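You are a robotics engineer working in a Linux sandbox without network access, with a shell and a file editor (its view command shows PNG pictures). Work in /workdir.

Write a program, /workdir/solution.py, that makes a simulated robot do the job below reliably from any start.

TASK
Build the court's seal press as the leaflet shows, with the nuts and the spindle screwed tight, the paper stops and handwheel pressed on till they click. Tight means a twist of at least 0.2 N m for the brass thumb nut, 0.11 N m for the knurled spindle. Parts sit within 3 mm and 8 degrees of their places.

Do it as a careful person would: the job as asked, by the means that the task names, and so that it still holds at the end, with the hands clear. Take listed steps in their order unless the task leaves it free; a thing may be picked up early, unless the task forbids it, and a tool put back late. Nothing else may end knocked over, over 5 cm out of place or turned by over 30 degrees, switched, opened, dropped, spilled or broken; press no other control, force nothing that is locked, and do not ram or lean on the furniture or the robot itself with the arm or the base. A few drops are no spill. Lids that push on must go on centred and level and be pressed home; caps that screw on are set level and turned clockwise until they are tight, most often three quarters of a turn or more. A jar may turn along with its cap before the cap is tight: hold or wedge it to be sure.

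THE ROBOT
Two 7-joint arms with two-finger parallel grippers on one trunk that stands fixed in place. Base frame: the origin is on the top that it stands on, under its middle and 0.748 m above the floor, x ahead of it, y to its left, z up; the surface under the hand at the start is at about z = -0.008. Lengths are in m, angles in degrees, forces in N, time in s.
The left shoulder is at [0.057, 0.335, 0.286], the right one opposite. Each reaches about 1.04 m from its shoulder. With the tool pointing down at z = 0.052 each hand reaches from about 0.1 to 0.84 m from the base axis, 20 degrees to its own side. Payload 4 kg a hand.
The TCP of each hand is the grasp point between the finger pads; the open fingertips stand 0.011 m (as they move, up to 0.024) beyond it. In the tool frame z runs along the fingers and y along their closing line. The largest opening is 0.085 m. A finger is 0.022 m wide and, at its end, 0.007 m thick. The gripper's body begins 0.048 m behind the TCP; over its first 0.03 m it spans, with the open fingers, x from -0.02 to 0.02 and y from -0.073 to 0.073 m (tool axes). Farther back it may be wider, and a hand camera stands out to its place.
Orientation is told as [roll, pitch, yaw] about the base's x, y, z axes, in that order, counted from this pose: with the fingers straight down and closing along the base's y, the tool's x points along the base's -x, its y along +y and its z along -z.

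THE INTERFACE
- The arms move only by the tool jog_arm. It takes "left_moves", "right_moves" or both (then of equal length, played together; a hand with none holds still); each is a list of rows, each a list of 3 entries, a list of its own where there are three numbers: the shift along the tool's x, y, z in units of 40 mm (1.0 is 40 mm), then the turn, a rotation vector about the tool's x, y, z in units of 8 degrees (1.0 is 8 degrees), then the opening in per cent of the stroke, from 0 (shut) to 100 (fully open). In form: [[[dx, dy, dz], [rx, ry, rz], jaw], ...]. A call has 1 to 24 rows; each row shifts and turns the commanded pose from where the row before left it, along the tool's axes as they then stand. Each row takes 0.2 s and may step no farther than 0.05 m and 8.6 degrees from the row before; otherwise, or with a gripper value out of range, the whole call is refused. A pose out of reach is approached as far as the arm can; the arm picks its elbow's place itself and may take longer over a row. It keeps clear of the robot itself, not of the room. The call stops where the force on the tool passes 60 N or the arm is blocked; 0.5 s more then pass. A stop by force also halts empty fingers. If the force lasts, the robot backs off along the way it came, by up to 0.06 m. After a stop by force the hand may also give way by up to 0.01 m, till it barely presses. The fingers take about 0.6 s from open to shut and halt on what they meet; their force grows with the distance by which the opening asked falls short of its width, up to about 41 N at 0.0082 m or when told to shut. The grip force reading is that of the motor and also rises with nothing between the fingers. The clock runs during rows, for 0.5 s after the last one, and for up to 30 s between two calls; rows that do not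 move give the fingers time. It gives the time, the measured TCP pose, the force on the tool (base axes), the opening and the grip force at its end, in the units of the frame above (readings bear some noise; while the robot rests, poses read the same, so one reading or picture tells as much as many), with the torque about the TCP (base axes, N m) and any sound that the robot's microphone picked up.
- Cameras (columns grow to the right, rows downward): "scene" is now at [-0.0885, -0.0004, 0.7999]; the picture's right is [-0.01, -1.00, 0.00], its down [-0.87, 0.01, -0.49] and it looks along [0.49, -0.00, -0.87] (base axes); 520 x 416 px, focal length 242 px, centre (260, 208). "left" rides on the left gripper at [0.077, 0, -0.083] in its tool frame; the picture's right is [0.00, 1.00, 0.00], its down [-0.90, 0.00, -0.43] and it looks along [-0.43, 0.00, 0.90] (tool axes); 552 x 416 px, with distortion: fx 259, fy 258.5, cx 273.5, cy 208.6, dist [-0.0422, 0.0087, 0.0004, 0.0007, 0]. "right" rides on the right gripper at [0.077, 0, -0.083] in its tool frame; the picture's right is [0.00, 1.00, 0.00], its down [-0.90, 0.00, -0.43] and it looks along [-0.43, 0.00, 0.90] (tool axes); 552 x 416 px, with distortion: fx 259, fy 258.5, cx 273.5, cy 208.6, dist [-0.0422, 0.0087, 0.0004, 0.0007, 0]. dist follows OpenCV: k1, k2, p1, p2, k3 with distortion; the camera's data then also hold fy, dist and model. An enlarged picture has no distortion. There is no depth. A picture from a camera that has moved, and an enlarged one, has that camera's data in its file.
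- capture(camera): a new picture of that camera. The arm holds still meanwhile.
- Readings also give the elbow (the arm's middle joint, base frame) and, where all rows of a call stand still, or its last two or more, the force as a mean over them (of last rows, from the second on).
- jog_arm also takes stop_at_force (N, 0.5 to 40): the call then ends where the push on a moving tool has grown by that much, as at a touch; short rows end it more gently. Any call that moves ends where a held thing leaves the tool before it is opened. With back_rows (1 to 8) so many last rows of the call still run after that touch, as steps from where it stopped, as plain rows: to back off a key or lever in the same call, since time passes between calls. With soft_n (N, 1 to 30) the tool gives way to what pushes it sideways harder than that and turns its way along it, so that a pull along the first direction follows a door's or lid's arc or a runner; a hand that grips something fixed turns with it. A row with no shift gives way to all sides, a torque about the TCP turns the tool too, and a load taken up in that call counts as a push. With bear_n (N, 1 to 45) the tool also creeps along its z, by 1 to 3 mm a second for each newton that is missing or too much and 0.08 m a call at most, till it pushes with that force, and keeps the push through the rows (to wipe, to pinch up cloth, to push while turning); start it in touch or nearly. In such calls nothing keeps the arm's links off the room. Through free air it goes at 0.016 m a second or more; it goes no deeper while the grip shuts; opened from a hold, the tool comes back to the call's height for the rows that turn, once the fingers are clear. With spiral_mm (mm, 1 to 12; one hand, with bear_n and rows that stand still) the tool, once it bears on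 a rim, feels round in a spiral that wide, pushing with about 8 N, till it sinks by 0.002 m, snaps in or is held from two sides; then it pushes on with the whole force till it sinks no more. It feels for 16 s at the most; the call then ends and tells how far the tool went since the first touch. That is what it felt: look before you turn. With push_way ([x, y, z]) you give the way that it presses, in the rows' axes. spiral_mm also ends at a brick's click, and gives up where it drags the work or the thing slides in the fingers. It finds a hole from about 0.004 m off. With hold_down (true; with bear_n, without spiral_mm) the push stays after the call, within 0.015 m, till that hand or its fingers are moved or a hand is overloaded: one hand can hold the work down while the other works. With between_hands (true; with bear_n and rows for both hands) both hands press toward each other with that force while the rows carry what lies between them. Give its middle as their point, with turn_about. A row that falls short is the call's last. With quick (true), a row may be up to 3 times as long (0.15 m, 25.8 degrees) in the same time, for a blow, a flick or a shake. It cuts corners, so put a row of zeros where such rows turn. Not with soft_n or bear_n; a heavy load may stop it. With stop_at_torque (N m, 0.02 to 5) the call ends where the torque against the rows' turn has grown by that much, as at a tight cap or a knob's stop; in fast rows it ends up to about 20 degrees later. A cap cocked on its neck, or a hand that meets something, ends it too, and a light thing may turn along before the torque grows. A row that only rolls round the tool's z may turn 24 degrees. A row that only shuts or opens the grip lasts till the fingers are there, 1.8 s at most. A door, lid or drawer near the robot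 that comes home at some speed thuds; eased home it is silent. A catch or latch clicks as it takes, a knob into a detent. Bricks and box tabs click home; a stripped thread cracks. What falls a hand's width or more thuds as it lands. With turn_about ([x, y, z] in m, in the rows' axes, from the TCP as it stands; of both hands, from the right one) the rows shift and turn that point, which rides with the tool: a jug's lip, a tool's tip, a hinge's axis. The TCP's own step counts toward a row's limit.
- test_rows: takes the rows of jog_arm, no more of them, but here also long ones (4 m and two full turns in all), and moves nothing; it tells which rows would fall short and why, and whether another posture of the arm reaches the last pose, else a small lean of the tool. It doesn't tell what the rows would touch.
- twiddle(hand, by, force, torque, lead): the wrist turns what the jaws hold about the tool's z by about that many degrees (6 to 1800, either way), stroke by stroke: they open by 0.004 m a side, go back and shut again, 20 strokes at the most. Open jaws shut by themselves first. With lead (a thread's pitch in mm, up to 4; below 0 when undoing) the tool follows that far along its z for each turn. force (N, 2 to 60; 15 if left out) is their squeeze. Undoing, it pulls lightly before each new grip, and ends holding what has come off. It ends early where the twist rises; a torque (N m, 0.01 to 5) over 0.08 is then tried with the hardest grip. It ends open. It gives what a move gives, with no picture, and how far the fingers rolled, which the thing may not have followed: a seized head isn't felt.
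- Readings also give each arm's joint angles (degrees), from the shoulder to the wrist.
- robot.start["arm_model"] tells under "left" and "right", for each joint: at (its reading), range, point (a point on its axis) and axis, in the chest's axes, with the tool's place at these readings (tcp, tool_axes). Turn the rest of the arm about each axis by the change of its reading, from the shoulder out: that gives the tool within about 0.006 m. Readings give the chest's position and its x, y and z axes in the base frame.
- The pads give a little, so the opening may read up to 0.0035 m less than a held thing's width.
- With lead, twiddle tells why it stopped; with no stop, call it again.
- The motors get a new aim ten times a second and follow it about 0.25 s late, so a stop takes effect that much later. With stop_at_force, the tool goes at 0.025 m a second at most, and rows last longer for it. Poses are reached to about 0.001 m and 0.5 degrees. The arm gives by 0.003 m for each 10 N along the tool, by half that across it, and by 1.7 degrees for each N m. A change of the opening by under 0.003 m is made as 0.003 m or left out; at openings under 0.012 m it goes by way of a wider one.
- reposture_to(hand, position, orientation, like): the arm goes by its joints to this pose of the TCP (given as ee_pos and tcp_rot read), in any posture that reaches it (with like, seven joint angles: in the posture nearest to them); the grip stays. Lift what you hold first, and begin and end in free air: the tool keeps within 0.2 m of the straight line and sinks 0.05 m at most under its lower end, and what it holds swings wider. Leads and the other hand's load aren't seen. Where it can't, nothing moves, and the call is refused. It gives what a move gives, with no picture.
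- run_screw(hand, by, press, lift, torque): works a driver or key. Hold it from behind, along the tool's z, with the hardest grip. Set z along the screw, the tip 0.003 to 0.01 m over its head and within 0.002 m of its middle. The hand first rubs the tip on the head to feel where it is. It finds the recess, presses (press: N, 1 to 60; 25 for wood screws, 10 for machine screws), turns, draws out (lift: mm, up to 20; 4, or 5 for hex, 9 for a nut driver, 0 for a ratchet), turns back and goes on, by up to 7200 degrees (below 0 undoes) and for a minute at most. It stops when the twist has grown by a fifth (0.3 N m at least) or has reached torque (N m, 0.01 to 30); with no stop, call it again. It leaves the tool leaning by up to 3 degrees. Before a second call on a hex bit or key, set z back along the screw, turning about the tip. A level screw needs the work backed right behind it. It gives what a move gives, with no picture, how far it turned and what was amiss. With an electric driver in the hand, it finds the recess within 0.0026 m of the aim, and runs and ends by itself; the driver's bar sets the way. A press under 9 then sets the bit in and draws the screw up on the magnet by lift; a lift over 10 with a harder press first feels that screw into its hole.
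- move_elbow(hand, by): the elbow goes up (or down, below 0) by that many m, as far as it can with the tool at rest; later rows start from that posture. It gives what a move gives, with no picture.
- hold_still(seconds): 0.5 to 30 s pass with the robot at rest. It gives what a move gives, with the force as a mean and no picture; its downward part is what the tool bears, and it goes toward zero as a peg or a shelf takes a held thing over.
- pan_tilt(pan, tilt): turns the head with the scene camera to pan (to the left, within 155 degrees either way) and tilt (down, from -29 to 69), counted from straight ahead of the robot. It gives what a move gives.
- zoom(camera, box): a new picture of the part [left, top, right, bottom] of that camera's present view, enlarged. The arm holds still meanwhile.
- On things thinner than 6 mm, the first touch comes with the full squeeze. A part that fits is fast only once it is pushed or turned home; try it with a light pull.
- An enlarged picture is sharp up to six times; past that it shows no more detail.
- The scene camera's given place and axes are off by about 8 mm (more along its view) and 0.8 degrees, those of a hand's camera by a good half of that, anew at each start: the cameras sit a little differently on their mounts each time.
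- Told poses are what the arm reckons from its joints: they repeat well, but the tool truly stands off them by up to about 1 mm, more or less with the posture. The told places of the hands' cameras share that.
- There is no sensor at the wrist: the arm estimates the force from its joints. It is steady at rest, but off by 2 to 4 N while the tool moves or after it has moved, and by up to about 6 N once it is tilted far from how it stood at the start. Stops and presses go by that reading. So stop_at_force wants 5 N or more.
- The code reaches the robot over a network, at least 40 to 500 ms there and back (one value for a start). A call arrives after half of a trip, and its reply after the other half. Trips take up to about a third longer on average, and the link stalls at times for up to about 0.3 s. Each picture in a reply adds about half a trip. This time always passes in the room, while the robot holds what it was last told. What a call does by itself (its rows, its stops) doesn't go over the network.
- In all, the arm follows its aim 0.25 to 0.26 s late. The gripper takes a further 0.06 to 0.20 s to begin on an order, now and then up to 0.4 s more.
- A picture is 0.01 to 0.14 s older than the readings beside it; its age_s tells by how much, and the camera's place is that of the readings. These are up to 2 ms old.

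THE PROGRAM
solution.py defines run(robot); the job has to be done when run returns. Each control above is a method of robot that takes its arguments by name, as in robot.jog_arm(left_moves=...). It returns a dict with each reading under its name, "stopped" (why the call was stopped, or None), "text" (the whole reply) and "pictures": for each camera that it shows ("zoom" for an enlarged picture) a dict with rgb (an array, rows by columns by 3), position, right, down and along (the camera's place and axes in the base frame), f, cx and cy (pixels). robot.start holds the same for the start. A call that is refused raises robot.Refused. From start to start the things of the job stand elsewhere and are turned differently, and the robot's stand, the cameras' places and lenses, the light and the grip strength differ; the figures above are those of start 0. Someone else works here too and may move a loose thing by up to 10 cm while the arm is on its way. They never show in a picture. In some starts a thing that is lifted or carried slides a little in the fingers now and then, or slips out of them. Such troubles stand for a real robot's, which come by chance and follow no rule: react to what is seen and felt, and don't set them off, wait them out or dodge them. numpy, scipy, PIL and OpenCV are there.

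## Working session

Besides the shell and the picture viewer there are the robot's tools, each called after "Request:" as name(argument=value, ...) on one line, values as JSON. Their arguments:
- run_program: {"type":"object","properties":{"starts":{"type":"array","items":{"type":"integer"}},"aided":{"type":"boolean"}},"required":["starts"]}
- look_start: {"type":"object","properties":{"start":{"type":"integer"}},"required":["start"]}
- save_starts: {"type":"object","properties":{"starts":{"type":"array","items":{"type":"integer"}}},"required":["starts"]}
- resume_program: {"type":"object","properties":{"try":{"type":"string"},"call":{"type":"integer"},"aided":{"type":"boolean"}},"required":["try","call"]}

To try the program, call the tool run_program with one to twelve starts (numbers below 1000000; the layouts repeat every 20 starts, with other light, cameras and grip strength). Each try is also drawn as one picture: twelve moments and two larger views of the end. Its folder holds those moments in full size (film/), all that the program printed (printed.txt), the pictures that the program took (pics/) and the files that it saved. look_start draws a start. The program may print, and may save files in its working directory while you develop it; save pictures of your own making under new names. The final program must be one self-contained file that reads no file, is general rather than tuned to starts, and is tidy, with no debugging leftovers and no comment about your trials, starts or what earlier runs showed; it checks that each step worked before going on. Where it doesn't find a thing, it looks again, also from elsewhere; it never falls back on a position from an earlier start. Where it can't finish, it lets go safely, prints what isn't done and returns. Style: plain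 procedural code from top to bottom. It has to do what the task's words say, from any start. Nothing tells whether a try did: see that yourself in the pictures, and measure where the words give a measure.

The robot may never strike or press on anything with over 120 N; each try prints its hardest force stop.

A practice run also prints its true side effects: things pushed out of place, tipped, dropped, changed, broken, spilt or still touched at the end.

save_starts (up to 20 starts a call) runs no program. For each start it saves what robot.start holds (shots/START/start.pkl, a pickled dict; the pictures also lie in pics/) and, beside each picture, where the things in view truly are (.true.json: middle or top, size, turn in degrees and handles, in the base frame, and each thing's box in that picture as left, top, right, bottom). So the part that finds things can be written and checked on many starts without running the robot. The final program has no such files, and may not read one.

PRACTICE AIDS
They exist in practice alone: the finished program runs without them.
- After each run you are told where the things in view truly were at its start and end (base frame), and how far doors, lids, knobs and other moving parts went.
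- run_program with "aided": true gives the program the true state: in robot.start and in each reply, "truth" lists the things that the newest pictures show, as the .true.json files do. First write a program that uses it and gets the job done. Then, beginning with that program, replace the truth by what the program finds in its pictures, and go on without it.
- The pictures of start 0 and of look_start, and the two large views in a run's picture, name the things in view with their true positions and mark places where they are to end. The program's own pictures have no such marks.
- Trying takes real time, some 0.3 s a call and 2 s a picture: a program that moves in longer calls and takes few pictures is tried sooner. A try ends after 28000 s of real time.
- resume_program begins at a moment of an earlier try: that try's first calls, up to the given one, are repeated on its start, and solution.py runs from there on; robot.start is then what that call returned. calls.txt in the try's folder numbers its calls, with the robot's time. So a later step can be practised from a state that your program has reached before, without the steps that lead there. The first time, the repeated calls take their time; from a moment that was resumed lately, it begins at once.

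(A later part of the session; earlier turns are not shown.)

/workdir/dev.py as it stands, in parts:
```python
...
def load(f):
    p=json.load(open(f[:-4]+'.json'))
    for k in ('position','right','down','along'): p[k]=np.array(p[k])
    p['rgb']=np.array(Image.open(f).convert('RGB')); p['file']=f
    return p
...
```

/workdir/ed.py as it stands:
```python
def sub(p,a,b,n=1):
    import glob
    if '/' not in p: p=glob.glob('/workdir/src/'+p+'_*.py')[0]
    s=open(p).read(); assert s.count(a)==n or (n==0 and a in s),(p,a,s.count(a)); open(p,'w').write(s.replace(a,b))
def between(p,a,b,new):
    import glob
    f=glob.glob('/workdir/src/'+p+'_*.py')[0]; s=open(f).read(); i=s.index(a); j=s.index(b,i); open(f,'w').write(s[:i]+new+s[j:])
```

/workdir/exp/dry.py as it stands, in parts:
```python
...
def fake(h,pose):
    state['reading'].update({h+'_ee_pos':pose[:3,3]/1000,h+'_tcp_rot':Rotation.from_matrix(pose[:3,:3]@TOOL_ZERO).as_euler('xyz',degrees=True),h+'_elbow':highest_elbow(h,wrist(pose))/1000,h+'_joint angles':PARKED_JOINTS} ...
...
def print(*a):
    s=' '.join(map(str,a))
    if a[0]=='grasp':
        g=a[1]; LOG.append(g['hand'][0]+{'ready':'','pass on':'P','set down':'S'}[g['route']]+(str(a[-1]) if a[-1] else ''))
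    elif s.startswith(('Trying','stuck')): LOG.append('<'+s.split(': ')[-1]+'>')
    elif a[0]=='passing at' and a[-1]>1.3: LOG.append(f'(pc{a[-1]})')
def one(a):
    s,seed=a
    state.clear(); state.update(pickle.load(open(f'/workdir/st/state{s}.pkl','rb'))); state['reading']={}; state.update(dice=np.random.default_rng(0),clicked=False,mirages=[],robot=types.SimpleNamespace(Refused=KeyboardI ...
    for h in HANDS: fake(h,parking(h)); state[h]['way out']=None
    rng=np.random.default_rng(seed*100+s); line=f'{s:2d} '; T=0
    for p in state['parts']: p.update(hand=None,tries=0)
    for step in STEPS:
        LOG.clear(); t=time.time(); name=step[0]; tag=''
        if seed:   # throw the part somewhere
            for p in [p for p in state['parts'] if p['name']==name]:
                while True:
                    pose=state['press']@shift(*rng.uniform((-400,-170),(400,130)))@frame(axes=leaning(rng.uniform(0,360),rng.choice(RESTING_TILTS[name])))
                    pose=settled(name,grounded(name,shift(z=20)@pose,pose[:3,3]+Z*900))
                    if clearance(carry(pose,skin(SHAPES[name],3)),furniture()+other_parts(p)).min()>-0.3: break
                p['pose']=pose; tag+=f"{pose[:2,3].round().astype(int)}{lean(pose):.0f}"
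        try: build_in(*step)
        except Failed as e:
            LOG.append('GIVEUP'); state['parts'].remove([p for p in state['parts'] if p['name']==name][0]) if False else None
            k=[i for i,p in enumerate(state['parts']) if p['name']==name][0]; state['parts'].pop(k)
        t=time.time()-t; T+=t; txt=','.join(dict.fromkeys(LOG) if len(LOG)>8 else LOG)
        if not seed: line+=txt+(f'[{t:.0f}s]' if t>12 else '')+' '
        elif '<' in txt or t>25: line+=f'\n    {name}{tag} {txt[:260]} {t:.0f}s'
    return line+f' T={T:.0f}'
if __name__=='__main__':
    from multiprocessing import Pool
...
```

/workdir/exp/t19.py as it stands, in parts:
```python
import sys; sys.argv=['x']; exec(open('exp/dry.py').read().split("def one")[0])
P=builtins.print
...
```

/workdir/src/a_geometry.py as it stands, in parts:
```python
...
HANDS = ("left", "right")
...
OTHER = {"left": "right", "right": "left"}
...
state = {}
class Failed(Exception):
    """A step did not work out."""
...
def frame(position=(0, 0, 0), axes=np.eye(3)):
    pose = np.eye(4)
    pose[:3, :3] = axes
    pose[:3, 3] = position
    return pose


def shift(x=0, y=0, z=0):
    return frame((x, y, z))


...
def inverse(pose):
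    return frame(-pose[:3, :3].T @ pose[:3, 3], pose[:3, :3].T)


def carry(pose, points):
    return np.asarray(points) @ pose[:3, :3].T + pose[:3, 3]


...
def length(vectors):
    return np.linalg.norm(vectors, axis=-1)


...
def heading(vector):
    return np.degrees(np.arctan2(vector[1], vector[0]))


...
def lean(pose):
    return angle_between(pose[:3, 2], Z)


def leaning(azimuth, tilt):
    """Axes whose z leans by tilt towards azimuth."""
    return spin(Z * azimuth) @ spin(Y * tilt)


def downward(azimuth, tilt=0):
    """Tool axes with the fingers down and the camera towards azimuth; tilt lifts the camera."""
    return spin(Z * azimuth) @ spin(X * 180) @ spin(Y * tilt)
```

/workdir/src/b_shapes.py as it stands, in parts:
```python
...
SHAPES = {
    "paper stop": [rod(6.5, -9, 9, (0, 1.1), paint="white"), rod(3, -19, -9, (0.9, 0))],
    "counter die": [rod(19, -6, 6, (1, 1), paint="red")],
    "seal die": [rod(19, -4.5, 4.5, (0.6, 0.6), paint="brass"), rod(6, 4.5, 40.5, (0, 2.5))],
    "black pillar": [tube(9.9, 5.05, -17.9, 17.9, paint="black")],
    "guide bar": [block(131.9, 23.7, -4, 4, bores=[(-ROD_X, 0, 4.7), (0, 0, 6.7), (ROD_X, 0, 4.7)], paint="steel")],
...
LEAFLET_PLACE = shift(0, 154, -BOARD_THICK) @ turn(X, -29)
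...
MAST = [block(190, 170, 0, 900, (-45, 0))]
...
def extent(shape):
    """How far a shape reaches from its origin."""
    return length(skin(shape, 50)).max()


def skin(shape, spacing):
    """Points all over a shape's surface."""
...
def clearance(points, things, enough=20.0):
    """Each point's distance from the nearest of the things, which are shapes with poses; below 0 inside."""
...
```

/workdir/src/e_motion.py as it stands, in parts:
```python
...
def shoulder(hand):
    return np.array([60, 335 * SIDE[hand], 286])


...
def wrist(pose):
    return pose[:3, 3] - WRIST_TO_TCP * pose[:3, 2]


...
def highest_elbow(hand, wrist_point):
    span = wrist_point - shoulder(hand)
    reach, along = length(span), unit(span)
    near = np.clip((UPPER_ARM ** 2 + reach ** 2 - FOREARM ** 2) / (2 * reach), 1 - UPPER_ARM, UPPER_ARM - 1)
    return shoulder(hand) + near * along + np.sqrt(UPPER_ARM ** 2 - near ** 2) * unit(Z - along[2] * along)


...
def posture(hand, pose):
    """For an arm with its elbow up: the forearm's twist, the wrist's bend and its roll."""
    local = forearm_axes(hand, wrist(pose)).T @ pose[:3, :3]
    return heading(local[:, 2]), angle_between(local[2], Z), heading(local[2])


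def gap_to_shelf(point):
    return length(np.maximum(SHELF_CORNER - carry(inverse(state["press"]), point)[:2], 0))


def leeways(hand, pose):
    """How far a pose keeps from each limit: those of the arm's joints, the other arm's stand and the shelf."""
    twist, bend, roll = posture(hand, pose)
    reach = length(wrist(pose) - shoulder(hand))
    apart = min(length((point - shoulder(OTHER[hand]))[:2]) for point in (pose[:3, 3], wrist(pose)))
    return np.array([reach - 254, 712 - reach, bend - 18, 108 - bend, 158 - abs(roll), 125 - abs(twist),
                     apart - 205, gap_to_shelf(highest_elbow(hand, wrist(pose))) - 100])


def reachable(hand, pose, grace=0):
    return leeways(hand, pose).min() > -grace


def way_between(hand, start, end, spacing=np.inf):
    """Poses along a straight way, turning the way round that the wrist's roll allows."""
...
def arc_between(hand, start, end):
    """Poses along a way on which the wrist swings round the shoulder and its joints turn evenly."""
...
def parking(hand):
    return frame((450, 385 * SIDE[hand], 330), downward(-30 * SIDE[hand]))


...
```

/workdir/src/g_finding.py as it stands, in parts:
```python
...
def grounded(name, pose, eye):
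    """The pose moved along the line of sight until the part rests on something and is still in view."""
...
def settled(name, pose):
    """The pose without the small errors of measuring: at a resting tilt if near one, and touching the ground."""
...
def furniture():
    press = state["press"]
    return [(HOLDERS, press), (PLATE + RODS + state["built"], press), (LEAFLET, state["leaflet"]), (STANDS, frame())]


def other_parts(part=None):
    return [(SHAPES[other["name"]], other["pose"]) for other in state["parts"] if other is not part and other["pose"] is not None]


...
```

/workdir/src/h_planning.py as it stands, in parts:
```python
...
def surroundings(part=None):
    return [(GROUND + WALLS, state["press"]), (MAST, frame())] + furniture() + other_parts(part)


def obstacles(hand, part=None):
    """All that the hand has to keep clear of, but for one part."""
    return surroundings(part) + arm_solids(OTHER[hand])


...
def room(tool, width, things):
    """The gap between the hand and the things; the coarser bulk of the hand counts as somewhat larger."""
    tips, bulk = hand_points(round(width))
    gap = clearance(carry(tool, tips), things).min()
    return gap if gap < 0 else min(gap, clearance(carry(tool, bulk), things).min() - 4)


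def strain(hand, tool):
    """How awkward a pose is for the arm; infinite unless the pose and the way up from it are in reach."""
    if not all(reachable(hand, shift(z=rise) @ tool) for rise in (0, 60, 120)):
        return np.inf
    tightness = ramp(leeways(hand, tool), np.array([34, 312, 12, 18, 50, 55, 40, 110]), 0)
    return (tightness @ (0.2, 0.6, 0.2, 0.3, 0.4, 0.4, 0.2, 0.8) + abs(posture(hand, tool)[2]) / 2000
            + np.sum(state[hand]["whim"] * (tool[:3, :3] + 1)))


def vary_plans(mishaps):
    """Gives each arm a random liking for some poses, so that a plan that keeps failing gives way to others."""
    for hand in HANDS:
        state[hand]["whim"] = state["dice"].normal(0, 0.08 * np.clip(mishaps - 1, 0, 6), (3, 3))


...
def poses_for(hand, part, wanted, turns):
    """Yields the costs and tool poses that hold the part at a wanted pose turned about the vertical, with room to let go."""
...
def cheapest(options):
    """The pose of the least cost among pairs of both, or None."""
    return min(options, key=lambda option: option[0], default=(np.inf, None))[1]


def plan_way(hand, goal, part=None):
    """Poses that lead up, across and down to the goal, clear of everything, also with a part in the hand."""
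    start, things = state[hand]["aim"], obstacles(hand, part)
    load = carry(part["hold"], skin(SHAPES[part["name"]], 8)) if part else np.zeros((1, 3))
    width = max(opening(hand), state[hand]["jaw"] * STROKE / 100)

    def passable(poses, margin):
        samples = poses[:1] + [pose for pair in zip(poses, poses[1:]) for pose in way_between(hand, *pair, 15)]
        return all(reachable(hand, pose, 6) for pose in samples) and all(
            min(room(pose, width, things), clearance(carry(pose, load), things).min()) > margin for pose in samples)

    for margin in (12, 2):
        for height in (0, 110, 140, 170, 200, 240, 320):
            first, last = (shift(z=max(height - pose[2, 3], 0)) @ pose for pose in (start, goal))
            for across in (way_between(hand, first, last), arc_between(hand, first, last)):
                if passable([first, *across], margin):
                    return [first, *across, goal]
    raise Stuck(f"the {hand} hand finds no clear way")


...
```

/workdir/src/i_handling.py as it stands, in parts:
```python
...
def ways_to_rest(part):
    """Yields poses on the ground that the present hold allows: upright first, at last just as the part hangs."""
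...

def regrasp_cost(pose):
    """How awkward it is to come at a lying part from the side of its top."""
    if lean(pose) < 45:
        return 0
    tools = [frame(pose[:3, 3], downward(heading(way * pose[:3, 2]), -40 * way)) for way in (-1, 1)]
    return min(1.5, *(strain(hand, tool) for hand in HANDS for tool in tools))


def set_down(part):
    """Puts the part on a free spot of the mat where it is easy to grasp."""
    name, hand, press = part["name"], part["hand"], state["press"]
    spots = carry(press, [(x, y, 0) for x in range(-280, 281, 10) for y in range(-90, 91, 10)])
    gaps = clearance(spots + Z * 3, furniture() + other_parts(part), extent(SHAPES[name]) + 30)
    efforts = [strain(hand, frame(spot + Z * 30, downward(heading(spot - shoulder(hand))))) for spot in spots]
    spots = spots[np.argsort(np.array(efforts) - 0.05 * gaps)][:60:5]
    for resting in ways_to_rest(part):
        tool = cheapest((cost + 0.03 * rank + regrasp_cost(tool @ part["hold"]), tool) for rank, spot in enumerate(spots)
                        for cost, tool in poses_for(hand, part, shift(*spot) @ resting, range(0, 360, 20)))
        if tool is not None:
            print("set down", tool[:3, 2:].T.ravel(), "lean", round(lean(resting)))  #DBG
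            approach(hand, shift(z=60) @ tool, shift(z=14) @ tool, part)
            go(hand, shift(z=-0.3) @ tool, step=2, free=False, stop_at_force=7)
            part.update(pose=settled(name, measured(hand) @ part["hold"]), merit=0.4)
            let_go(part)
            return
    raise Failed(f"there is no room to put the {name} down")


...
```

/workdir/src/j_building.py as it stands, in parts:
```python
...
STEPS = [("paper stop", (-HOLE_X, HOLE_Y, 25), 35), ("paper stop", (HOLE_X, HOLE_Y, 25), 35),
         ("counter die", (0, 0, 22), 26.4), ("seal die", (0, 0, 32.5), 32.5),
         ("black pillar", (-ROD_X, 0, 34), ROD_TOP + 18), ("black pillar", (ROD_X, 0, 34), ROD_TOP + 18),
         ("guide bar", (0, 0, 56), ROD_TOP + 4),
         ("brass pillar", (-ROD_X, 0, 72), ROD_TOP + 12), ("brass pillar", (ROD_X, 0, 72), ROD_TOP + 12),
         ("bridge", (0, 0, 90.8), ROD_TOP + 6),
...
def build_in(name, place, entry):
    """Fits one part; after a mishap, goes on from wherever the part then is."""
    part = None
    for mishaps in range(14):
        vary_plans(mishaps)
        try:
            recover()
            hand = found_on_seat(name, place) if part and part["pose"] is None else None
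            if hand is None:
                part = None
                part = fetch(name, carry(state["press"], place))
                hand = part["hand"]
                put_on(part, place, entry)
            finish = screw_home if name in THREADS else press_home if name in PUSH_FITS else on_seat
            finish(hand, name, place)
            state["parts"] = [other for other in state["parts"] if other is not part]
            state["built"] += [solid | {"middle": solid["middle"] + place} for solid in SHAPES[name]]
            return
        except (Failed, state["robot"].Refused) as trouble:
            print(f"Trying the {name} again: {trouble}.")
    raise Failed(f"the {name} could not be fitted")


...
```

```bash
cd /workdir && pkill -f exp/dry.py; cat v/dry1.txt | tail -5; cat > exp/flip.py <<'E'
import sys; A=sys.argv[1:]; exec(open('exp/dry.py').read().split("def one")[0])
P=builtins.print
_p=print
def print(*a):
    if a[0]=='set down': LOG.append(f"({a[1][3]:.0f},{a[1][4]:.0f})^{a[3]}")
    else: _p(*a)
def one(a):
    s,name,tilt=a
    state.clear(); state.update(pickle.load(open(f'/workdir/st/state{s}.pkl','rb'))); state['reading']={}; state.update(dice=np.random.default_rng(0),clicked=False,mirages=[],robot=types.SimpleNamespace(Refused=KeyboardInterrupt)); state['leaflet']=state['press']@shift({12:-21.5,18:-14}.get(s,0))@LEAFLET_PLACE
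    for h in HANDS: fake(h,parking(h)); state[h]['way out']=None
    rng=np.random.default_rng(s); k=[x[0] for x in STEPS].index(name); k+=STEPS[min(k+1,13)][0]==name and k<13
    for p in state['parts']: p.update(hand=None,tries=0)
    for n,place,_ in STEPS[:k]: state['built']+=[solid|{'middle':solid['middle']+place} for solid in SHAPES[n]]
    state['parts']=state['parts'][k:]; p=state['parts'][0]
    while True:
        pose=state['press']@shift(*rng.uniform((-330,-150),(330,130)))@frame(axes=leaning(rng.uniform(0,360),tilt))
        pose=settled(name,grounded(name,shift(z=20)@pose,pose[:3,3]+Z*900))
        if clearance(carry(pose,skin(SHAPES[name],3)),furniture()+other_parts(p)).min()>-0.3: break
    p['pose']=pose; LOG.clear(); t=time.time()
    try: build_in(*STEPS[k])
    except Failed: LOG.append('GIVEUP')
    return f"{s} {name} {carry(inverse(state['press']),pose[:3,3]).round()} {' '.join(LOG)[:400]} {time.time()-t:.0f}s"
if __name__=='__main__':
    from multiprocessing import Pool
    with Pool(2) as p:
        for l in p.imap(one,[(s,A[0],int(A[1])) for s in list(map(int,A[2:])) or range(20)]): P(l,flush=True)
E
time PYTHONPATH=$PYTHONPATH:. timeout 500 python -W ignore exp/flip.py "thumb nut" 180
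```

```text
 2 
    guide bar[ 455 -125]0 <there is no room to grasp the guide bar.>,GIVEUP 59s T=129
 3 
    thumb nut[166 302]180 lS52,lS,<the thumb nut cannot be turned upright.>,lS8,rS15,rS,rS38,<stuck right>,<the right hand finds no clear way.>,GIVEUP 113s
    handwheel[149 360]90 lS38,lS8,lS,<the handwheel cannot be turned upright.>,rS38,<stuck right>,<the right hand finds no clear way.>,lS15,rS22,rS15,rS45,r 93s T=258
0 thumb nut [ 90. -74.   7.] rS38 (217,145)^90 <stuck right> <the right hand finds no clear way.> (217,145)^90 <stuck right> <the right hand finds no clear way.> (219,135)^90 <stuck right> <the right hand finds no clear way.> (229,136)^90 <stuck right> <the right hand finds no clear way.> (217,145)^90 <stuck right> <the right hand finds no clear way.> (463,-267)^90 rS38 (442,-251)^0 r 22s
1 thumb nut [  8. 116.   7.] rS38 (217,141)^90 <stuck right> <the right hand finds no clear way.> (217,141)^90 <stuck right> <the right hand finds no clear way.> (207,142)^90 <stuck right> <the right hand finds no clear way.> (237,139)^90 <stuck right> <the right hand finds no clear way.> (208,152)^90 <stuck right> <the right hand finds no clear way.> (207,142)^90 <stuck right> <the right hand finds no clear way.> (237,139)^9 51s
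2 thumb nut [-157.  -66.    7.] lS45 (446,217)^90 lS38 (455,189)^0 l 7s
3 thumb nut [-273.  -84.    7.] lS53 (224,-121)^90 lS (188,-86)^90 lS (187,-85)^90 lS (187,-85)^90 <the thumb nut cannot be turned upright.> lS (187,-85)^90 lS (187,-85)^90 lS (187,-85)^90 lS (187,-85)^90 <the thumb nut cannot be turned upright.> lS (188,-86)^90 lS (188,-86)^90 lS (188,-86)^90 lS (188,-86)^90 <the thumb nut cannot be turned upright.> lS (188,-86)^90 lS (188,-86)^90 lS (188,-86)^90 lS (188,-86)^90 <the thumb nut  180s
4 thumb nut [292.  -7.   7.] rS45 (327,170)^90 rS8 (332,-46)^90 rS (332,-46)^90 rS (332,-46)^90 <the thumb nut cannot be turned upright.> rS (332,-46)^90 rS (332,-46)^90 rS (332,-46)^90 rS (332,-46)^90 <the thumb nut cannot be turned upright.> rS (331,-46)^90 rS (331,-46)^90 rS (331,-46)^90 rS (331,-46)^90 <the thumb nut cannot be turned upright.> lS (152,-61)^90 lS (152,-61)^90 lS (152,-61)^90 lS (152,-61)^90 <the thumb nut  141s
5 thumb nut [201.  76.   7.] rS45 (290,242)^90 lS38 (363,-262)^0 l 7s
6 thumb nut [ 25. -54.  23.] lS38 (216,-125)^90 lS (200,-75)^90 lS (199,-74)^90 lS (199,-74)^90 <the thumb nut cannot be turned upright.> lS (199,-74)^90 lS (199,-74)^90 lS (199,-74)^90 lS (199,-74)^90 <the thumb nut cannot be turned upright.> lS (200,-75)^90 lS (200,-75)^90 lS (200,-75)^90 lS (200,-75)^90 <the thumb nut cannot be turned upright.> lS (387,139)^90 lS (387,139)^90 lS (387,139)^90 lS (387,139)^90 <the thumb nut  121s
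7 thumb nut [ 83. 101.   7.] rS38 (230,143)^90 <stuck right> <the right hand finds no clear way.> (230,143)^90 <stuck right> <the right hand finds no clear way.> (451,-221)^90 rS38 (462,-246)^0 r 11s
8 thumb nut [-114.  126.    7.] rS38 (184,141)^90 <stuck right> <the right hand finds no clear way.> (184,141)^90 <stuck right> <the right hand finds no clear way.> (194,151)^90 <stuck right> <the right hand finds no clear way.> (174,141)^90 <stuck right> <the right hand finds no clear way.> (194,161)^90 <stuck right> <the right hand finds no clear way.> (179,137)^90 rS (340,-118)^90 rS (340,-118)^90 rS (340,-118)^90 rS (340,-11 95s
9 thumb nut [244. -70.   7.] rS45 (265,116)^90 rS (418,-148)^90 rS (418,-148)^90 rS (418,-148)^90 <the thumb nut cannot be turned upright.> rS (418,-148)^90 rS (418,-148)^90 rS (418,-148)^90 rS (418,-148)^90 <the thumb nut cannot be turned upright.> rS (257,89)^90 rS8 (270,119)^90 rS (270,119)^90 rS (270,119)^90 <the thumb nut cannot be turned upright.> lS38 (306,-208)^0 l 59s
10 thumb nut [301. -92.   7.] rS45 (271,73)^90 rS (249,33)^90 rS (249,33)^90 rS (249,33)^90 <the thumb nut cannot be turned upright.> rS (249,33)^90 rS (249,33)^90 rS (249,33)^90 rS (249,33)^90 <the thumb nut cannot be turned upright.> lS8 (437,172)^90 lS38 (443,182)^0 l 43s
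11 thumb nut [-245.  -10.    7.] lS52 (384,113)^90 lS (376,99)^90 lS (376,99)^90 lS (376,99)^90 <the thumb nut cannot be turned upright.> lS (376,99)^90 lS (376,99)^90 lS (376,99)^90 lS (376,99)^90 <the thumb nut cannot be turned upright.> lS (172,-99)^90 lS (172,-99)^90 lS (172,-99)^90 lS (172,-99)^90 <the thumb nut cannot be turned upright.> lS (172,-99)^90 lS (172,-99)^90 lS (172,-99)^90 lS (172,-99)^90 <the thumb nut cannot b 127s
12 thumb nut [ 112. -118.    7.] rS38 (216,137)^90 <stuck right> <the right hand finds no clear way.> (216,137)^90 <stuck right> <the right hand finds no clear way.> (236,135)^90 <stuck right> <the right hand finds no clear way.> (217,147)^90 <stuck right> <the right hand finds no clear way.> (206,138)^90 <stuck right> <the right hand finds no clear way.> (206,138)^90 <stuck right> <the right hand finds no clear way.> (217,147)^9 50s
real	8m20.019s
user	0m0.398s
sys	0m0.119s
```

```bash
cd /workdir && cat > exp/t20.py <<'E'
import sys; sys.argv=['x']; exec(open('exp/flip.py').read().split("if __name__")[0])
_pw=plan_way
def plan_way(hand,goal,part=None):
    try: return _pw(hand,goal,part)
    except Stuck:
        start=state[hand]['aim']; things=obstacles(hand,part)
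        P('STUCK',hand,start[:3,2:].T.ravel(),goal[:3,2:].T.ravel())
        for h in (0,140,240):
            first,last=(shift(z=max(h-p[2,3],0))@p for p in(start,goal))
            P(h,'ends',room(first,30,things),[round(room(last,30,[t]),1) for t in things],leeways(hand,first).round(),leeways(hand,last).round())
            for ac in (way_between(hand,first,last,30),arc_between(hand,first,last)):
                P('   ',np.min([leeways(hand,p) for p in ac],axis=0).round(),[round(min(room(p,30,[t]) for p in ac)) for t in things])
        raise SystemExit
one((0,'thumb nut',180))
E
PYTHONPATH=$PYTHONPATH:. timeout 500 python -W ignore exp/t20.py
```

```text
STUCK right [  0.5272  -0.3044  -0.7934 260.8985 -78.587   75.3172] [  0.7934  -0.      -0.6088 217.4121 145.181   82.298 ]
0 ends 9.712266541236175 [np.float64(16.0), np.float64(10.4), np.float64(16.0), np.float64(16.0), np.float64(16.0), np.float64(16.0), np.float64(16.0), np.float64(16.0), np.float64(16.0), np.float64(16.0), np.float64(16.0), np.float64(16.0), np.float64(16.0), np.float64(16.0)] [100. 358.  29.  61. 136.  76. 117. 527.] [234. 224.  45.  45.  11.  64.   4. 637.]
    [115. 224.  31.  45.  11.  64.   4. 542.] [16, -42, 16, 16, 16, -6, 16, 16, 16, 16, 16, 16, 16, 16]
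    [117. 224.  31.  45.  11.  64.   4. 541.] [16, -32, 16, 16, 16, 4, 16, 16, 16, 16, 16, 16, 16, 16]
140 ends 9.712266541236175 [np.float64(16.0), np.float64(10.4), np.float64(16.0), np.float64(16.0), np.float64(16.0), np.float64(16.0), np.float64(16.0), np.float64(16.0), np.float64(16.0), np.float64(16.0), np.float64(16.0), np.float64(16.0), np.float64(16.0), np.float64(16.0)] [112. 346.  37.  53. 125.  82. 117. 483.] [236. 222.  48.  42.  18.  66.   4. 609.]
    [126. 222.  39.  42.  18.  66.   4. 500.] [16, -42, 16, 16, 16, 11, 16, 16, 16, 16, 16, 16, 16, 16]
    [127. 222.  39.  42.  18.  66.   4. 499.] [16, -32, 16, 16, 16, 16, 16, 16, 16, 16, 16, 16, 16, 16]
240 ends 9.712266541236175 [np.float64(16.0), np.float64(10.4), np.float64(16.0), np.float64(16.0), np.float64(16.0), np.float64(16.0), np.float64(16.0), np.float64(16.0), np.float64(16.0), np.float64(16.0), np.float64(16.0), np.float64(16.0), np.float64(16.0), np.float64(16.0)] [151. 307.  53.  37. 111.  89. 117. 429.] [255. 203.  56.  34.  30.  71.   4. 561.]
    [162. 203.  53.  34.  30.  71.   4. 444.] [16, -42, 16, 16, 16, 16, 16, 16, 16, 16, 16, 16, 16, 16]
    [163. 203.  53.  34.  30.  71.   4. 444.] [16, -32, 16, 16, 16, 16, 16, 16, 16, 16, 16, 16, 16, 16]
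```

```bash
cd /workdir && python - <<'E'
from ed import *
between('i','def regrasp_cost','def set_down','''def regrasp_cost(part, pose):
    """How awkward it is to come at a lying part from the side of its top."""
    if lean(pose) < 45:
        return 0
    tools = [frame(pose[:3, 3] + Z * 5, downward(heading(way * pose[:3, 2]), -38 * way)) @ shift(z=-20) for way in (-1, 1)]
    efforts = [min(strain(hand, tool) for hand in HANDS) for tool in tools]
    return min((effort for effort, tool in zip(efforts, tools)
                if effort < 3 and room(tool, part["wide"], surroundings(part)) > 3), default=3)


''')
sub('i','regrasp_cost(tool @ part["hold"])','regrasp_cost(part, tool @ part["hold"])')
sub('h','''def plan_way(hand, goal, part=None):''','''def crossings(hand, start, end):
    """Ways from one pose to another: straight, on an arc round the shoulder, and bowed away from the mast."""
    arc = arc_between(hand, start, end)
    bows = 110 * np.sin(np.linspace(0, np.pi, len(arc) + 1)[1:])
    return way_between(hand, start, end), arc, [shift(x=bow) @ pose for bow, pose in zip(bows, arc)]


def plan_way(hand, goal, part=None):''')
sub('h','for across in (way_between(hand, first, last), arc_between(hand, first, last)):','for across in crossings(hand, first, last):')
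E
sed -i 's/for mishaps in range(14)/for mishaps in range(TRIES)/' /dev/null; python - <<'E'
s=open('/workdir/exp/flip.py').read()
s=s.replace("def one(a):","_v=vary_plans\ndef vary_plans(m):\n    if m>3: raise Failed('x')\n    _v(m)\ndef one(a):")
open('/workdir/exp/flip.py','w').write(s)
E
time PYTHONPATH=$PYTHONPATH:. timeout 500 python -W ignore exp/flip.py "thumb nut" 180
```

```text
0 thumb nut [ 90. -74.   7.] rS38 (462,-257)^90 rS38 (224,145)^0 <stuck right> <the right hand finds no clear way.> (224,145)^0 <stuck right> <the right hand finds no clear way.> (456,-240)^0 r 12s
1 thumb nut [  8. 116.   7.] rS38 (217,141)^90 <stuck right> <the right hand finds no clear way.> (217,141)^90 <stuck right> <the right hand finds no clear way.> (207,142)^90 <stuck right> <the right hand finds no clear way.> (237,139)^90 <stuck right> <the right hand finds no clear way.> GIVEUP 17s
2 thumb nut [-157.  -66.    7.] lS45 (446,217)^90 lS38 (455,189)^0 l 6s
3 thumb nut [-273.  -84.    7.] lS53 (341,-232)^90 rS38 (201,154)^0 <stuck right> <the right hand finds no clear way.> (201,154)^0 <stuck right> <the right hand finds no clear way.> (181,144)^0 <stuck right> <the right hand finds no clear way.> (181,144)^0 <stuck right> <the right hand finds no clear way.> GIVEUP 13s
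4 thumb nut [292.  -7.   7.] rS45 (327,170)^90 rS8 (333,-46)^90 lS45 (161,-97)^0 l 12s
5 thumb nut [201.  76.   7.] rS45 (290,242)^90 lS38 (363,-262)^0 l 7s
6 thumb nut [ 25. -54.  23.] lS38 (358,-222)^90 rS38 (290,275)^0 r 9s
7 thumb nut [ 83. 101.   7.] rS38 (468,-263)^90 rS38 (465,-258)^0 r 6s
8 thumb nut [-114.  126.    7.] rS38 (184,141)^90 <stuck right> <the right hand finds no clear way.> (184,141)^90 <stuck right> <the right hand finds no clear way.> (194,151)^90 <stuck right> <the right hand finds no clear way.> (174,141)^90 <stuck right> <the right hand finds no clear way.> GIVEUP 14s
9 thumb nut [244. -70.   7.] rS45 (327,141)^90 lS30 (435,232)^90 lS38 (248,-190)^0 l 11s
10 thumb nut [301. -92.   7.] rS45 (440,155)^90 lS38 (442,172)^0 l 6s
11 thumb nut [-245.  -10.    7.] lS52 (302,-266)^90 rS38 (209,147)^0 <stuck right> <the right hand finds no clear way.> (209,147)^0 <stuck right> <the right hand finds no clear way.> (189,149)^0 <stuck right> <the right hand finds no clear way.> (200,158)^0 <stuck right> <the right hand finds no clear way.> GIVEUP 14s
12 thumb nut [ 112. -118.    7.] rS38 (315,224)^90 rS (232,127)^90 lS38 (277,-185)^0 l 14s
13 thumb nut [241.  89.   7.] rS38 (179,144)^90 <stuck right> <the right hand finds no clear way.> (179,144)^90 <stuck right> <the right hand finds no clear way.> (265,144)^90 lS15 (377,104)^90 lS38 (219,-166)^0 l 16s
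14 thumb nut [238.  30.   7.] rS38 (457,-263)^90 rS38 (217,149)^0 <stuck right> <the right hand finds no clear way.> (217,149)^0 <stuck right> <the right hand finds no clear way.> (207,148)^0 <stuck right> <the right hand finds no clear way.> (217,149)^0 <stuck right> <the right hand finds no clear way.> GIVEUP 14s
15 thumb nut [127.  78.   7.] rS45 (425,195)^90 lS38 (427,203)^90 lS38 (427,203)^90 lS38 (427,203)^90 <the thumb nut cannot be turned upright.> lS38 (427,203)^90 lS38 (427,203)^90 lS38 (427,203)^90 lS38 (427,203)^90 <the thumb nut cannot be turned upright.> lS38 (296,-206)^0 l 29s
16 thumb nut [ 44. -29.  23.] lS15 (362,242)^180 lS52 (376,84)^90 lS (380,241)^90 lS38 (191,-158)^0 <stuck left> <the left hand finds no clear way.> (191,-158)^0 <stuck left> <the left hand finds no clear way.> (251,-197)^0 l 29s
17 thumb nut [ 228. -105.    7.] rS45 (446,-174)^90 rS38 (431,-152)^0 r 7s
18 thumb nut [-66.  51.  23.] lS45 (199,-143)^90 <stuck left> <the left hand finds no clear way.> (199,-143)^90 <stuck left> <the left hand finds no clear way.> (369,-117)^90 rS38 (194,148)^0 <stuck right> <the right hand finds no clear way.> (247,136)^0 r 15s
19 thumb nut [185.   1.   7.] rS37 (197,142)^90 <stuck right> <the right hand finds no clear way.> (197,142)^90 <stuck right> <the right hand finds no clear way.> (197,152)^90 <stuck right> <the right hand finds no clear way.> (207,142)^90 <stuck right> <the right hand finds no clear way.> GIVEUP 12ssed: couldn't edit /dev/null: not a regular file

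real	2m13.381s
user	4m23.467s
sys	0m0.114s
```

```bash
cd /workdir && sed -i 's/for ac in (way_between(hand,first,last,30),arc_between(hand,first,last)):/for ac in crossings(hand,first,last)[1:]:/; s/^one((0,/one((1,/' exp/t20.py && sed -i "s/P(h,'ends'.*/P(h,'ends',room(first,30,things),room(last,30,things))/; s/for t in things\])$/for t in things],[round(room(p,30,things)) for p in ac])/" exp/t20.py && PYTHONPATH=$PYTHONPATH:. timeout 500 python -W ignore exp/t20.py
```

```text
STUCK right [  0.1576   0.588   -0.7934 412.3297 -25.8951  83.8039] [  0.7934  -0.      -0.6088 217.1271 141.1593  90.7847]
0 ends 16.0 6.3482288159144105
    [ 96. 228.  16.  45.  12.  40.   0. 318.] [-13, -6, 16, -10, 16, 16, 16, 16, 16, 16, 16, 16, 16, 16] [-4, -10, 2, -2, -9, -13, -6, 6]
    [132. 228.  18.  45.  12.  50.   3. 312.] [-19, 6, 16, -10, 16, 16, 16, 16, 16, 16, 16, 16, 16, 16] [-9, -10, -8, -12, -19, -13, -3, 6]
140 ends 16.0 6.3482288159144105
    [107. 226.  16.  42.  17.  57.   0. 293.] [16, -6, 16, -10, 16, 16, 16, 16, 16, 16, 16, 16, 16, 16] [-6, -10, 11, 16, 16, 16, -6, 6]
    [142. 226.  19.  42.  17.  64.   3. 290.] [16, 6, 16, -6, 16, 16, 16, 16, 16, 16, 16, 16, 16, 16] [16, -6, -5, -4, -4, -6, -2, 6]
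240 ends 16.0 6.3482288159144105
    [144. 207.  23.  34.  30.  71.   0. 263.] [16, -5, 16, 16, 16, 16, 16, 16, 16, 16, 16, 16, 16, 16] [16, 16, 16, 16, 16, 16, -5, 6]
    [176. 207.  26.  34.  30.  71.   3. 263.] [16, 6, 16, 16, 16, 16, 16, 16, 16, 16, 16, 16, 16, 16] [16, 16, 16, 16, 16, 16, 16, 6]
```

```bash
cd /workdir && python - <<'E'
from ed import *
between('e','def leeways','def reachable','''def leeways(hand, pose):
    """How far a pose keeps from each limit: those of the arm's joints, the other arm's stand, the mast and the shelf."""
    twist, bend, roll = posture(hand, pose)
    reach = length(wrist(pose) - shoulder(hand))
    apart = min(length((point - shoulder(OTHER[hand]))[:2]) for point in (pose[:3, 3], wrist(pose)))
    return np.array([reach - 254, 712 - reach, bend - 18, 108 - bend, 158 - abs(roll), 125 - abs(twist), apart - 205,
                     length((wrist(pose) - MAST[0]["middle"])[:2]) - 140, gap_to_shelf(highest_elbow(hand, wrist(pose))) - 100])


''')
sub('h','''np.array([34, 312, 12, 18, 50, 55, 40, 110]), 0)
    return (tightness @ (0.2, 0.6, 0.2, 0.3, 0.4, 0.4, 0.2, 0.8)''','''np.array([34, 312, 12, 18, 50, 55, 80, 80, 110]), 0)
    return (tightness @ (0.2, 0.6, 0.2, 0.3, 0.4, 0.4, 0.5, 0.6, 0.8)''')
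between('i','def set_down','            print("set down"','''def free_spots(part):
    """Spots all over the mat with room for the part, as (cost, spot)."""
    spots = carry(state["press"], [(x, y, 0) for x in range(-280, 281, 10) for y in range(-90, 91, 10)])
    size = extent(SHAPES[part["name"]])
    gaps, found = clearance(spots + Z * 3, furniture() + other_parts(part), size + 25) - size, []
    while gaps.max() > 3 and len(found) < 16:
        found.append((-0.03 * gaps.max(), spots[gaps.argmax()]))
        gaps[length(spots - spots[gaps.argmax()]) < 45] = 0
    return found


def set_down(part):
    """Puts the part on a free spot of the mat where it is easy to grasp."""
    name, hand = part["name"], part["hand"]
    for resting in ways_to_rest(part):
        tool = cheapest((crowding + cost + regrasp_cost(part, tool @ part["hold"]), tool) for crowding, spot in free_spots(part)
                        for cost, tool in poses_for(hand, part, shift(*spot) @ resting, range(0, 360, 20)))
        if tool is not None:
''')
sub('i','''    """How awkward it is to come at a lying part from the side of its top."""
    if lean(pose) < 45:
        return 0
    tools = [frame(pose[:3, 3] + Z * 5, downward(heading(way * pose[:3, 2]), -38 * way)) @ shift(z=-20) for way in (-1, 1)]
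''','''    """How awkward it is to come at a resting part from the side of its top."""
    ways = [downward(heading(way * pose[:3, 2]), -38 * way) for way in (-1, 1)] if lean(pose) > 45 else [downward(180)]
    tools = [frame(pose[:3, 3] + Z * 5, axes) @ shift(z=-20) for axes in ways]
''')
E
time PYTHONPATH=$PYTHONPATH:. timeout 500 python -W ignore exp/flip.py "thumb nut" 180
```

```text
0 thumb nut [ 90. -74.   7.] rS37 (370,285)^90 lS38 (345,-178)^0 l 9s
1 thumb nut [  8. 116.   7.] rS38 (404,256)^90 lS38 (337,-252)^0 l 7s
2 thumb nut [-157.  -66.    7.] lS45 (446,217)^90 lS38 (416,123)^0 l 6s
3 thumb nut [-273.  -84.    7.] lS53 (371,-57)^90 rS38 (259,218)^0 r 5s
4 thumb nut [292.  -7.   7.] rS45 (326,328)^90 lS38 (203,-66)^0 l 5s
5 thumb nut [201.  76.   7.] rS45 (397,260)^90 lS37 (349,-180)^0 l 6s
6 thumb nut [ 25. -54.  23.] lS38 (354,-214)^90 rS38 (381,-70)^90 rS38 (290,285)^0 r 18s
7 thumb nut [ 83. 101.   7.] rS38 (385,280)^90 lS38 (357,-231)^0 l 6s
8 thumb nut [-114.  126.    7.] lS38 (326,288)^90 lS38 (317,-259)^0 l 8s
9 thumb nut [244. -70.   7.] rS45 (419,226)^90 lS38 (381,-216)^0 l 6s
10 thumb nut [301. -92.   7.] rS45 (420,158)^90 lS38 (280,-284)^0 l 5s
11 thumb nut [-245.  -10.    7.] lS52 (293,-255)^90 rS38 (286,194)^0 r 6s
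12 thumb nut [ 112. -118.    7.] rS38 (402,241)^90 lS38 (332,-266)^0 l 5s
13 thumb nut [241.  89.   7.] rS38 (360,257)^90 lS38 (354,-256)^0 l 5s
14 thumb nut [238.  30.   7.] rS38 (365,279)^90 lS38 (405,-163)^0 l 6s
15 thumb nut [127.  78.   7.] rS45 (415,205)^90 lS38 (403,-239)^0 l 6s
16 thumb nut [ 44. -29.  23.] lS8 (315,-211)^180 rS45 (363,235)^90 lS38 (315,-205)^0 l 16s
17 thumb nut [ 228. -105.    7.] rS45 (408,370)^90 lS38 (398,-74)^0 l 7s
18 thumb nut [-66.  51.  23.] lS45 (329,-265)^90 rS38 (288,175)^0 r 6s
19 thumb nut [185.   1.   7.] rS37 (382,249)^90 lS38 (357,-263)^0 l 5s
real	1m13.894s
user	2m21.143s
sys	0m0.131s
```

```bash
cd /workdir && (for a in "handwheel 180" "handwheel 90" "counter_die 180" "counter_die 90" "paper_stop 180" "paper_stop 90" "seal_die 108" "spindle 73" "black_pillar 90" "brass_pillar 90" "thumb_nut 90" "guide_bar 0" "bridge 0"; do set -- $a; PYTHONPATH=$PYTHONPATH:. python -W ignore exp/flip.py "${1/_/ }" $2; done > v/flip.txt 2>&1 &) ; sleep 575; cat v/flip.txt | awk '{n=gsub(/S[0-9]* /,"&")} /</||n>2' | cut -c1-300; wc -l v/flip.txt
```

```text
17 handwheel [ 228. -105.   10.] rS45 (417,376)^90 <stuck right> lS38 (427,-167)^0 l 7s
4 handwheel [292.  -7.  27.] rS22 (333,-48)^90 rS38 (336,338)^0 lS52 (325,-203)^90 lS38 (208,-75)^0 <the handwheel cannot be turned upright.> l 16s
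13 handwheel [-157. -128.   25.] lS37 <stuck left> <the left hand finds no clear way.> lS37 <stuck left> <the left hand finds no clear way.> lS37 <stuck left> <the left hand finds no clear way.> lS37 <stuck left> <the left hand finds no clear way.> GIVEUP 21s
0 counter die [ 90. -74.   6.] rS45 (355,250)^90 lS38 (269,156)^90 lS38 (424,-231)^0 r 12s
1 counter die [  8. 116.   6.] rS38 (389,88)^90 rS38 (284,164)^90 lS45 (236,-139)^0 l 12s
3 counter die [  54. -124.    6.] rS38 (365,-44)^90 rS38 (204,154)^0 <stuck right> <the right hand finds no clear way.> (204,154)^0 <stuck right> <the right hand finds no clear way.> (204,154)^0 <stuck right> <the right hand finds no clear way.> (204,154)^0 <stuck right> <the right hand finds no cle
4 counter die [292.  -7.   6.] rS38 (216,-126)^180 rS37 (224,-139)^180 rS37 (224,-139)^180 rS37 (224,-139)^180 <the counter die cannot be turned upright.> rS37 (224,-139)^180 rS37 (224,-139)^180 rS37 (224,-139)^180 rS37 (224,-139)^180 <the counter die cannot be turned upright.> rS37 (224,-139)^180 r
6 counter die [ 25. -54.  22.] lS38 (280,-206)^90 rS37 (261,-208)^90 rS38 (198,145)^0 <stuck right> <the right hand finds no clear way.> (198,145)^0 <stuck right> <the right hand finds no clear way.> (198,145)^0 <stuck right> <the right hand finds no clear way.> (198,145)^0 <stuck right> <the right 
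8 counter die [-41. -46.  22.] lS37 (235,-187)^90 rS38 (343,-66)^90 rS38 (216,131)^0 r 18s
12 counter die [ 236. -149.   -4.] rS37 (358,225)^90 lS38 (243,-137)^0 <stuck left> <the left hand finds no clear way.> (243,-137)^0 <stuck left> <the left hand finds no clear way.> (243,-137)^0 <stuck left> <the left hand finds no clear way.> (243,-137)^0 <stuck left> <the left hand finds no clear 
14 counter die [173.  51.   6.] rS37 (349,246)^90 lS38 (255,139)^90 lS38 (255,137)^90 lS38 (255,137)^90 <the counter die cannot be turned upright.> lS38 (255,137)^90 lS38 (255,137)^90 lS38 (255,137)^90 lS38 (255,137)^90 <the counter die cannot be turned upright.> lS38 (275,249)^90 lS38 (275,249)^90 
16 counter die [ 44. -29.  22.] rS38 (173,153)^90 <stuck right> <the right hand finds no clear way.> (173,153)^90 <stuck right> <the right hand finds no clear way.> (173,153)^90 <stuck right> <the right hand finds no clear way.> (173,153)^90 <stuck right> <the right hand finds no clear way.> GIVEUP 
18 counter die [-66.  51.  22.] lS37 (214,158)^180 lS45 (377,39)^90 lS38 (279,227)^90 lS38 (279,227)^90 <the counter die cannot be turned upright.> lS38 (279,227)^90 lS38 (279,227)^90 lS38 (279,227)^90 lS38 (279,227)^90 <the counter die cannot be turned upright.> lS38 (279,227)^90 lS38 (279,227)^90 
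4 counter die [292.  -7.  19.] rS22 (153,-31)^90 rS37 (226,-135)^90 rS38 (226,-135)^90 rS38 (226,-135)^90 <the counter die cannot be turned upright.> rS38 (226,-135)^90 rS38 (226,-135)^90 rS38 (226,-135)^90 rS38 (226,-135)^90 <the counter die cannot be turned upright.> rS38 (158,-35)^90 rS38 (158,-3
6 counter die [ 25. -54.  33.] rS (350,-90)^90 rS38 (198,145)^0 <stuck right> <the right hand finds no clear way.> (198,145)^0 <stuck right> <the right hand finds no clear way.> (198,145)^0 <stuck right> <the right hand finds no clear way.> (198,145)^0 <stuck right> <the right hand finds no clear wa
12 counter die [ 236. -149.    9.] rS30 (218,110)^90 lS38 (245,-137)^0 <stuck left> <the left hand finds no clear way.> (245,-137)^0 <stuck left> <the left hand finds no clear way.> (245,-137)^0 <stuck left> <the left hand finds no clear way.> (245,-137)^0 <stuck left> <the left hand finds no clear 
18 counter die [-275.  122.   19.] lS38 (277,225)^90 lS38 (279,227)^90 lS38 (279,227)^90 lS37 (279,227)^90 <the counter die cannot be turned upright.> lS38 (279,227)^90 lS38 (279,227)^90 lS37 (279,227)^90 lS38 (279,227)^90 <the counter die cannot be turned upright.> lS38 (279,227)^90 lS38 (279,227)^
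88 v/flip.txt
```

```bash
cd /workdir && pkill -f "for a in" ; pkill -f exp/flip.py; sleep 1; pgrep -af flip.py; sed -i "s/^import sys; sys.argv=\['x'\]/import sys; B=sys.argv[1:]; sys.argv=['x']/; s/^one((.*/one((int(B[0]),B[1],int(B[2])))/" exp/t20.py; sed -i 's/for h in (0,140,240)/for h in (140,240)/' exp/t20.py; for a in "3 counter_die 180" "12 counter_die 90" "13 handwheel 90"; do set -- $a; PYTHONPATH=$PYTHONPATH:. timeout 500 python -W ignore exp/t20.py $1 "${2/_/ }" $3; done; pgrep -af flip.py
```

```text
STUCK right [ -0.1057   0.5995  -0.7934 368.9313 -68.2222 102.1304] [  0.7934  -0.      -0.6088 203.6379 154.443   82.1431]
140 ends 16.0 16.0
    [127. 210.  30.  40.  19.  68. -16.  14. 254.] [16, 8, 16, -6, 16, 16, 16, 16, 16, 16, 16, 16, 16, 16, 16, 16, 16, 16, 16, 16, 16, 16, 16] [10, -4, -4, -6, 5, 3, 1, 16]
    [165. 210.  34.  40.  19.  68. -13.  14. 249.] [16, 16, 16, -2, 16, 16, 16, 16, 16, 16, 16, 16, 16, 16, 16, 16, 16, 16, 16, 16, 16, 16, 16] [16, 16, 16, 16, 16, 10, -2, 16]
240 ends 16.0 16.0
    [163. 192.  41.  32.  31.  72. -16.  14. 247.] [16, 9, 16, 16, 16, 16, 16, 16, 16, 16, 16, 16, 16, 16, 16, 16, 16, 16, 16, 16, 16, 16, 16] [16, 16, 16, 16, 16, 16, 9, 16]
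    [198. 190.  44.  32.  31.  72. -13.  14. 241.] [16, 16, 16, 16, 16, 16, 16, 16, 16, 16, 16, 16, 16, 16, 16, 16, 16, 16, 16, 16, 16, 16, 16] [16, 16, 16, 16, 16, 16, 16, 16]
STUCK left [ -0.3913  -0.4663  -0.7934 225.8819 115.4097 105.3551] [   0.7934   -0.       -0.6088  244.9726 -136.8372   86.9428]
140 ends 16.0 2.0261087398688176
    [ 78. 234.  35.  44.  17.  64.   2.   4. 611.] [16, 2, 16, -3, 16, 16, 16, 16, 16, 16, 16, 16, 16, 16, 16, 16, 16, 16, 16, 16, 16, 16, 16] [16, 16, 16, 16, 2, -3, 0, 2]
    [115. 234.  40.  43.  17.  64.   2.   4. 605.] [16, 2, 16, 7, 16, 16, 16, 16, 16, 16, 16, 16, 16, 16, 16, 16, 16, 16, 16, 16, 16, 16, 16] [16, 16, 16, 16, 16, 16, 7, 2]
240 ends 16.0 2.0261087398688176
    [119. 215.  51.  37.  30.  69.   2.   4. 667.] [16, 2, 16, 16, 16, 16, 16, 16, 16, 16, 16, 16, 16, 16, 16, 16, 16, 16, 16, 16, 16, 16, 16] [16, 16, 16, 16, 16, 16, 5, 2]
    [152. 215.  50.  32.  30.  69.   2.   4. 666.] [16, 2, 16, 16, 16, 16, 16, 16, 16, 16, 16, 16, 16, 16, 16, 16, 16, 16, 16, 16, 16, 16, 16] [16, 16, 16, 16, 16, 16, 16, 2]
STUCK left [ -0.2432  -0.0885  -0.9659 185.6245 161.2121 135.1552] [  0.2003   0.5749  -0.7934 160.0557 154.874  131.6817]
140 ends 16.0 0.8982178637967024
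    [ 47. 338.  28.  42. 123. 108. 109.   5. 700.] [16, 1, 16, 16, 16, 16, 16, 16, 16, 16, 16, 16, 16] [16, 16, 16, 16, 16, 16, 16, 1]
    [ 75. 319.  31.  42. 127. 108. 109.   5. 700.] [16, 1, 16, 16, 16, 16, 16, 16, 16, 16, 16, 16, 16] [16, 16, 16, 16, 16, 16, 16, 1]
240 ends 16.0 0.8982178637967024
    [106. 300.  51.  23. 117. 110. 109.   5. 778.] [16, 1, 16, 16, 16, 16, 16, 16, 16, 16, 16, 16, 16] [16, 16, 16, 16, 16, 16, 16, 1]
    [130. 277.  52.  23. 122. 110. 109.   5. 778.] [16, 1, 16, 16, 16, 16, 16, 16, 16, 16, 16, 16, 16] [16, 16, 16, 16, 16, 16, 16, 1]
```

```bash
cd /workdir && P=$(pgrep -of "exp/flip.py"); PP=$(ps -o ppid= -p $P); ps -o pid,ppid,args -p $PP | cut -c1-200
```

```text
  PID  PPID COMMAND
 7162     1 bash /dev/fd/3
```

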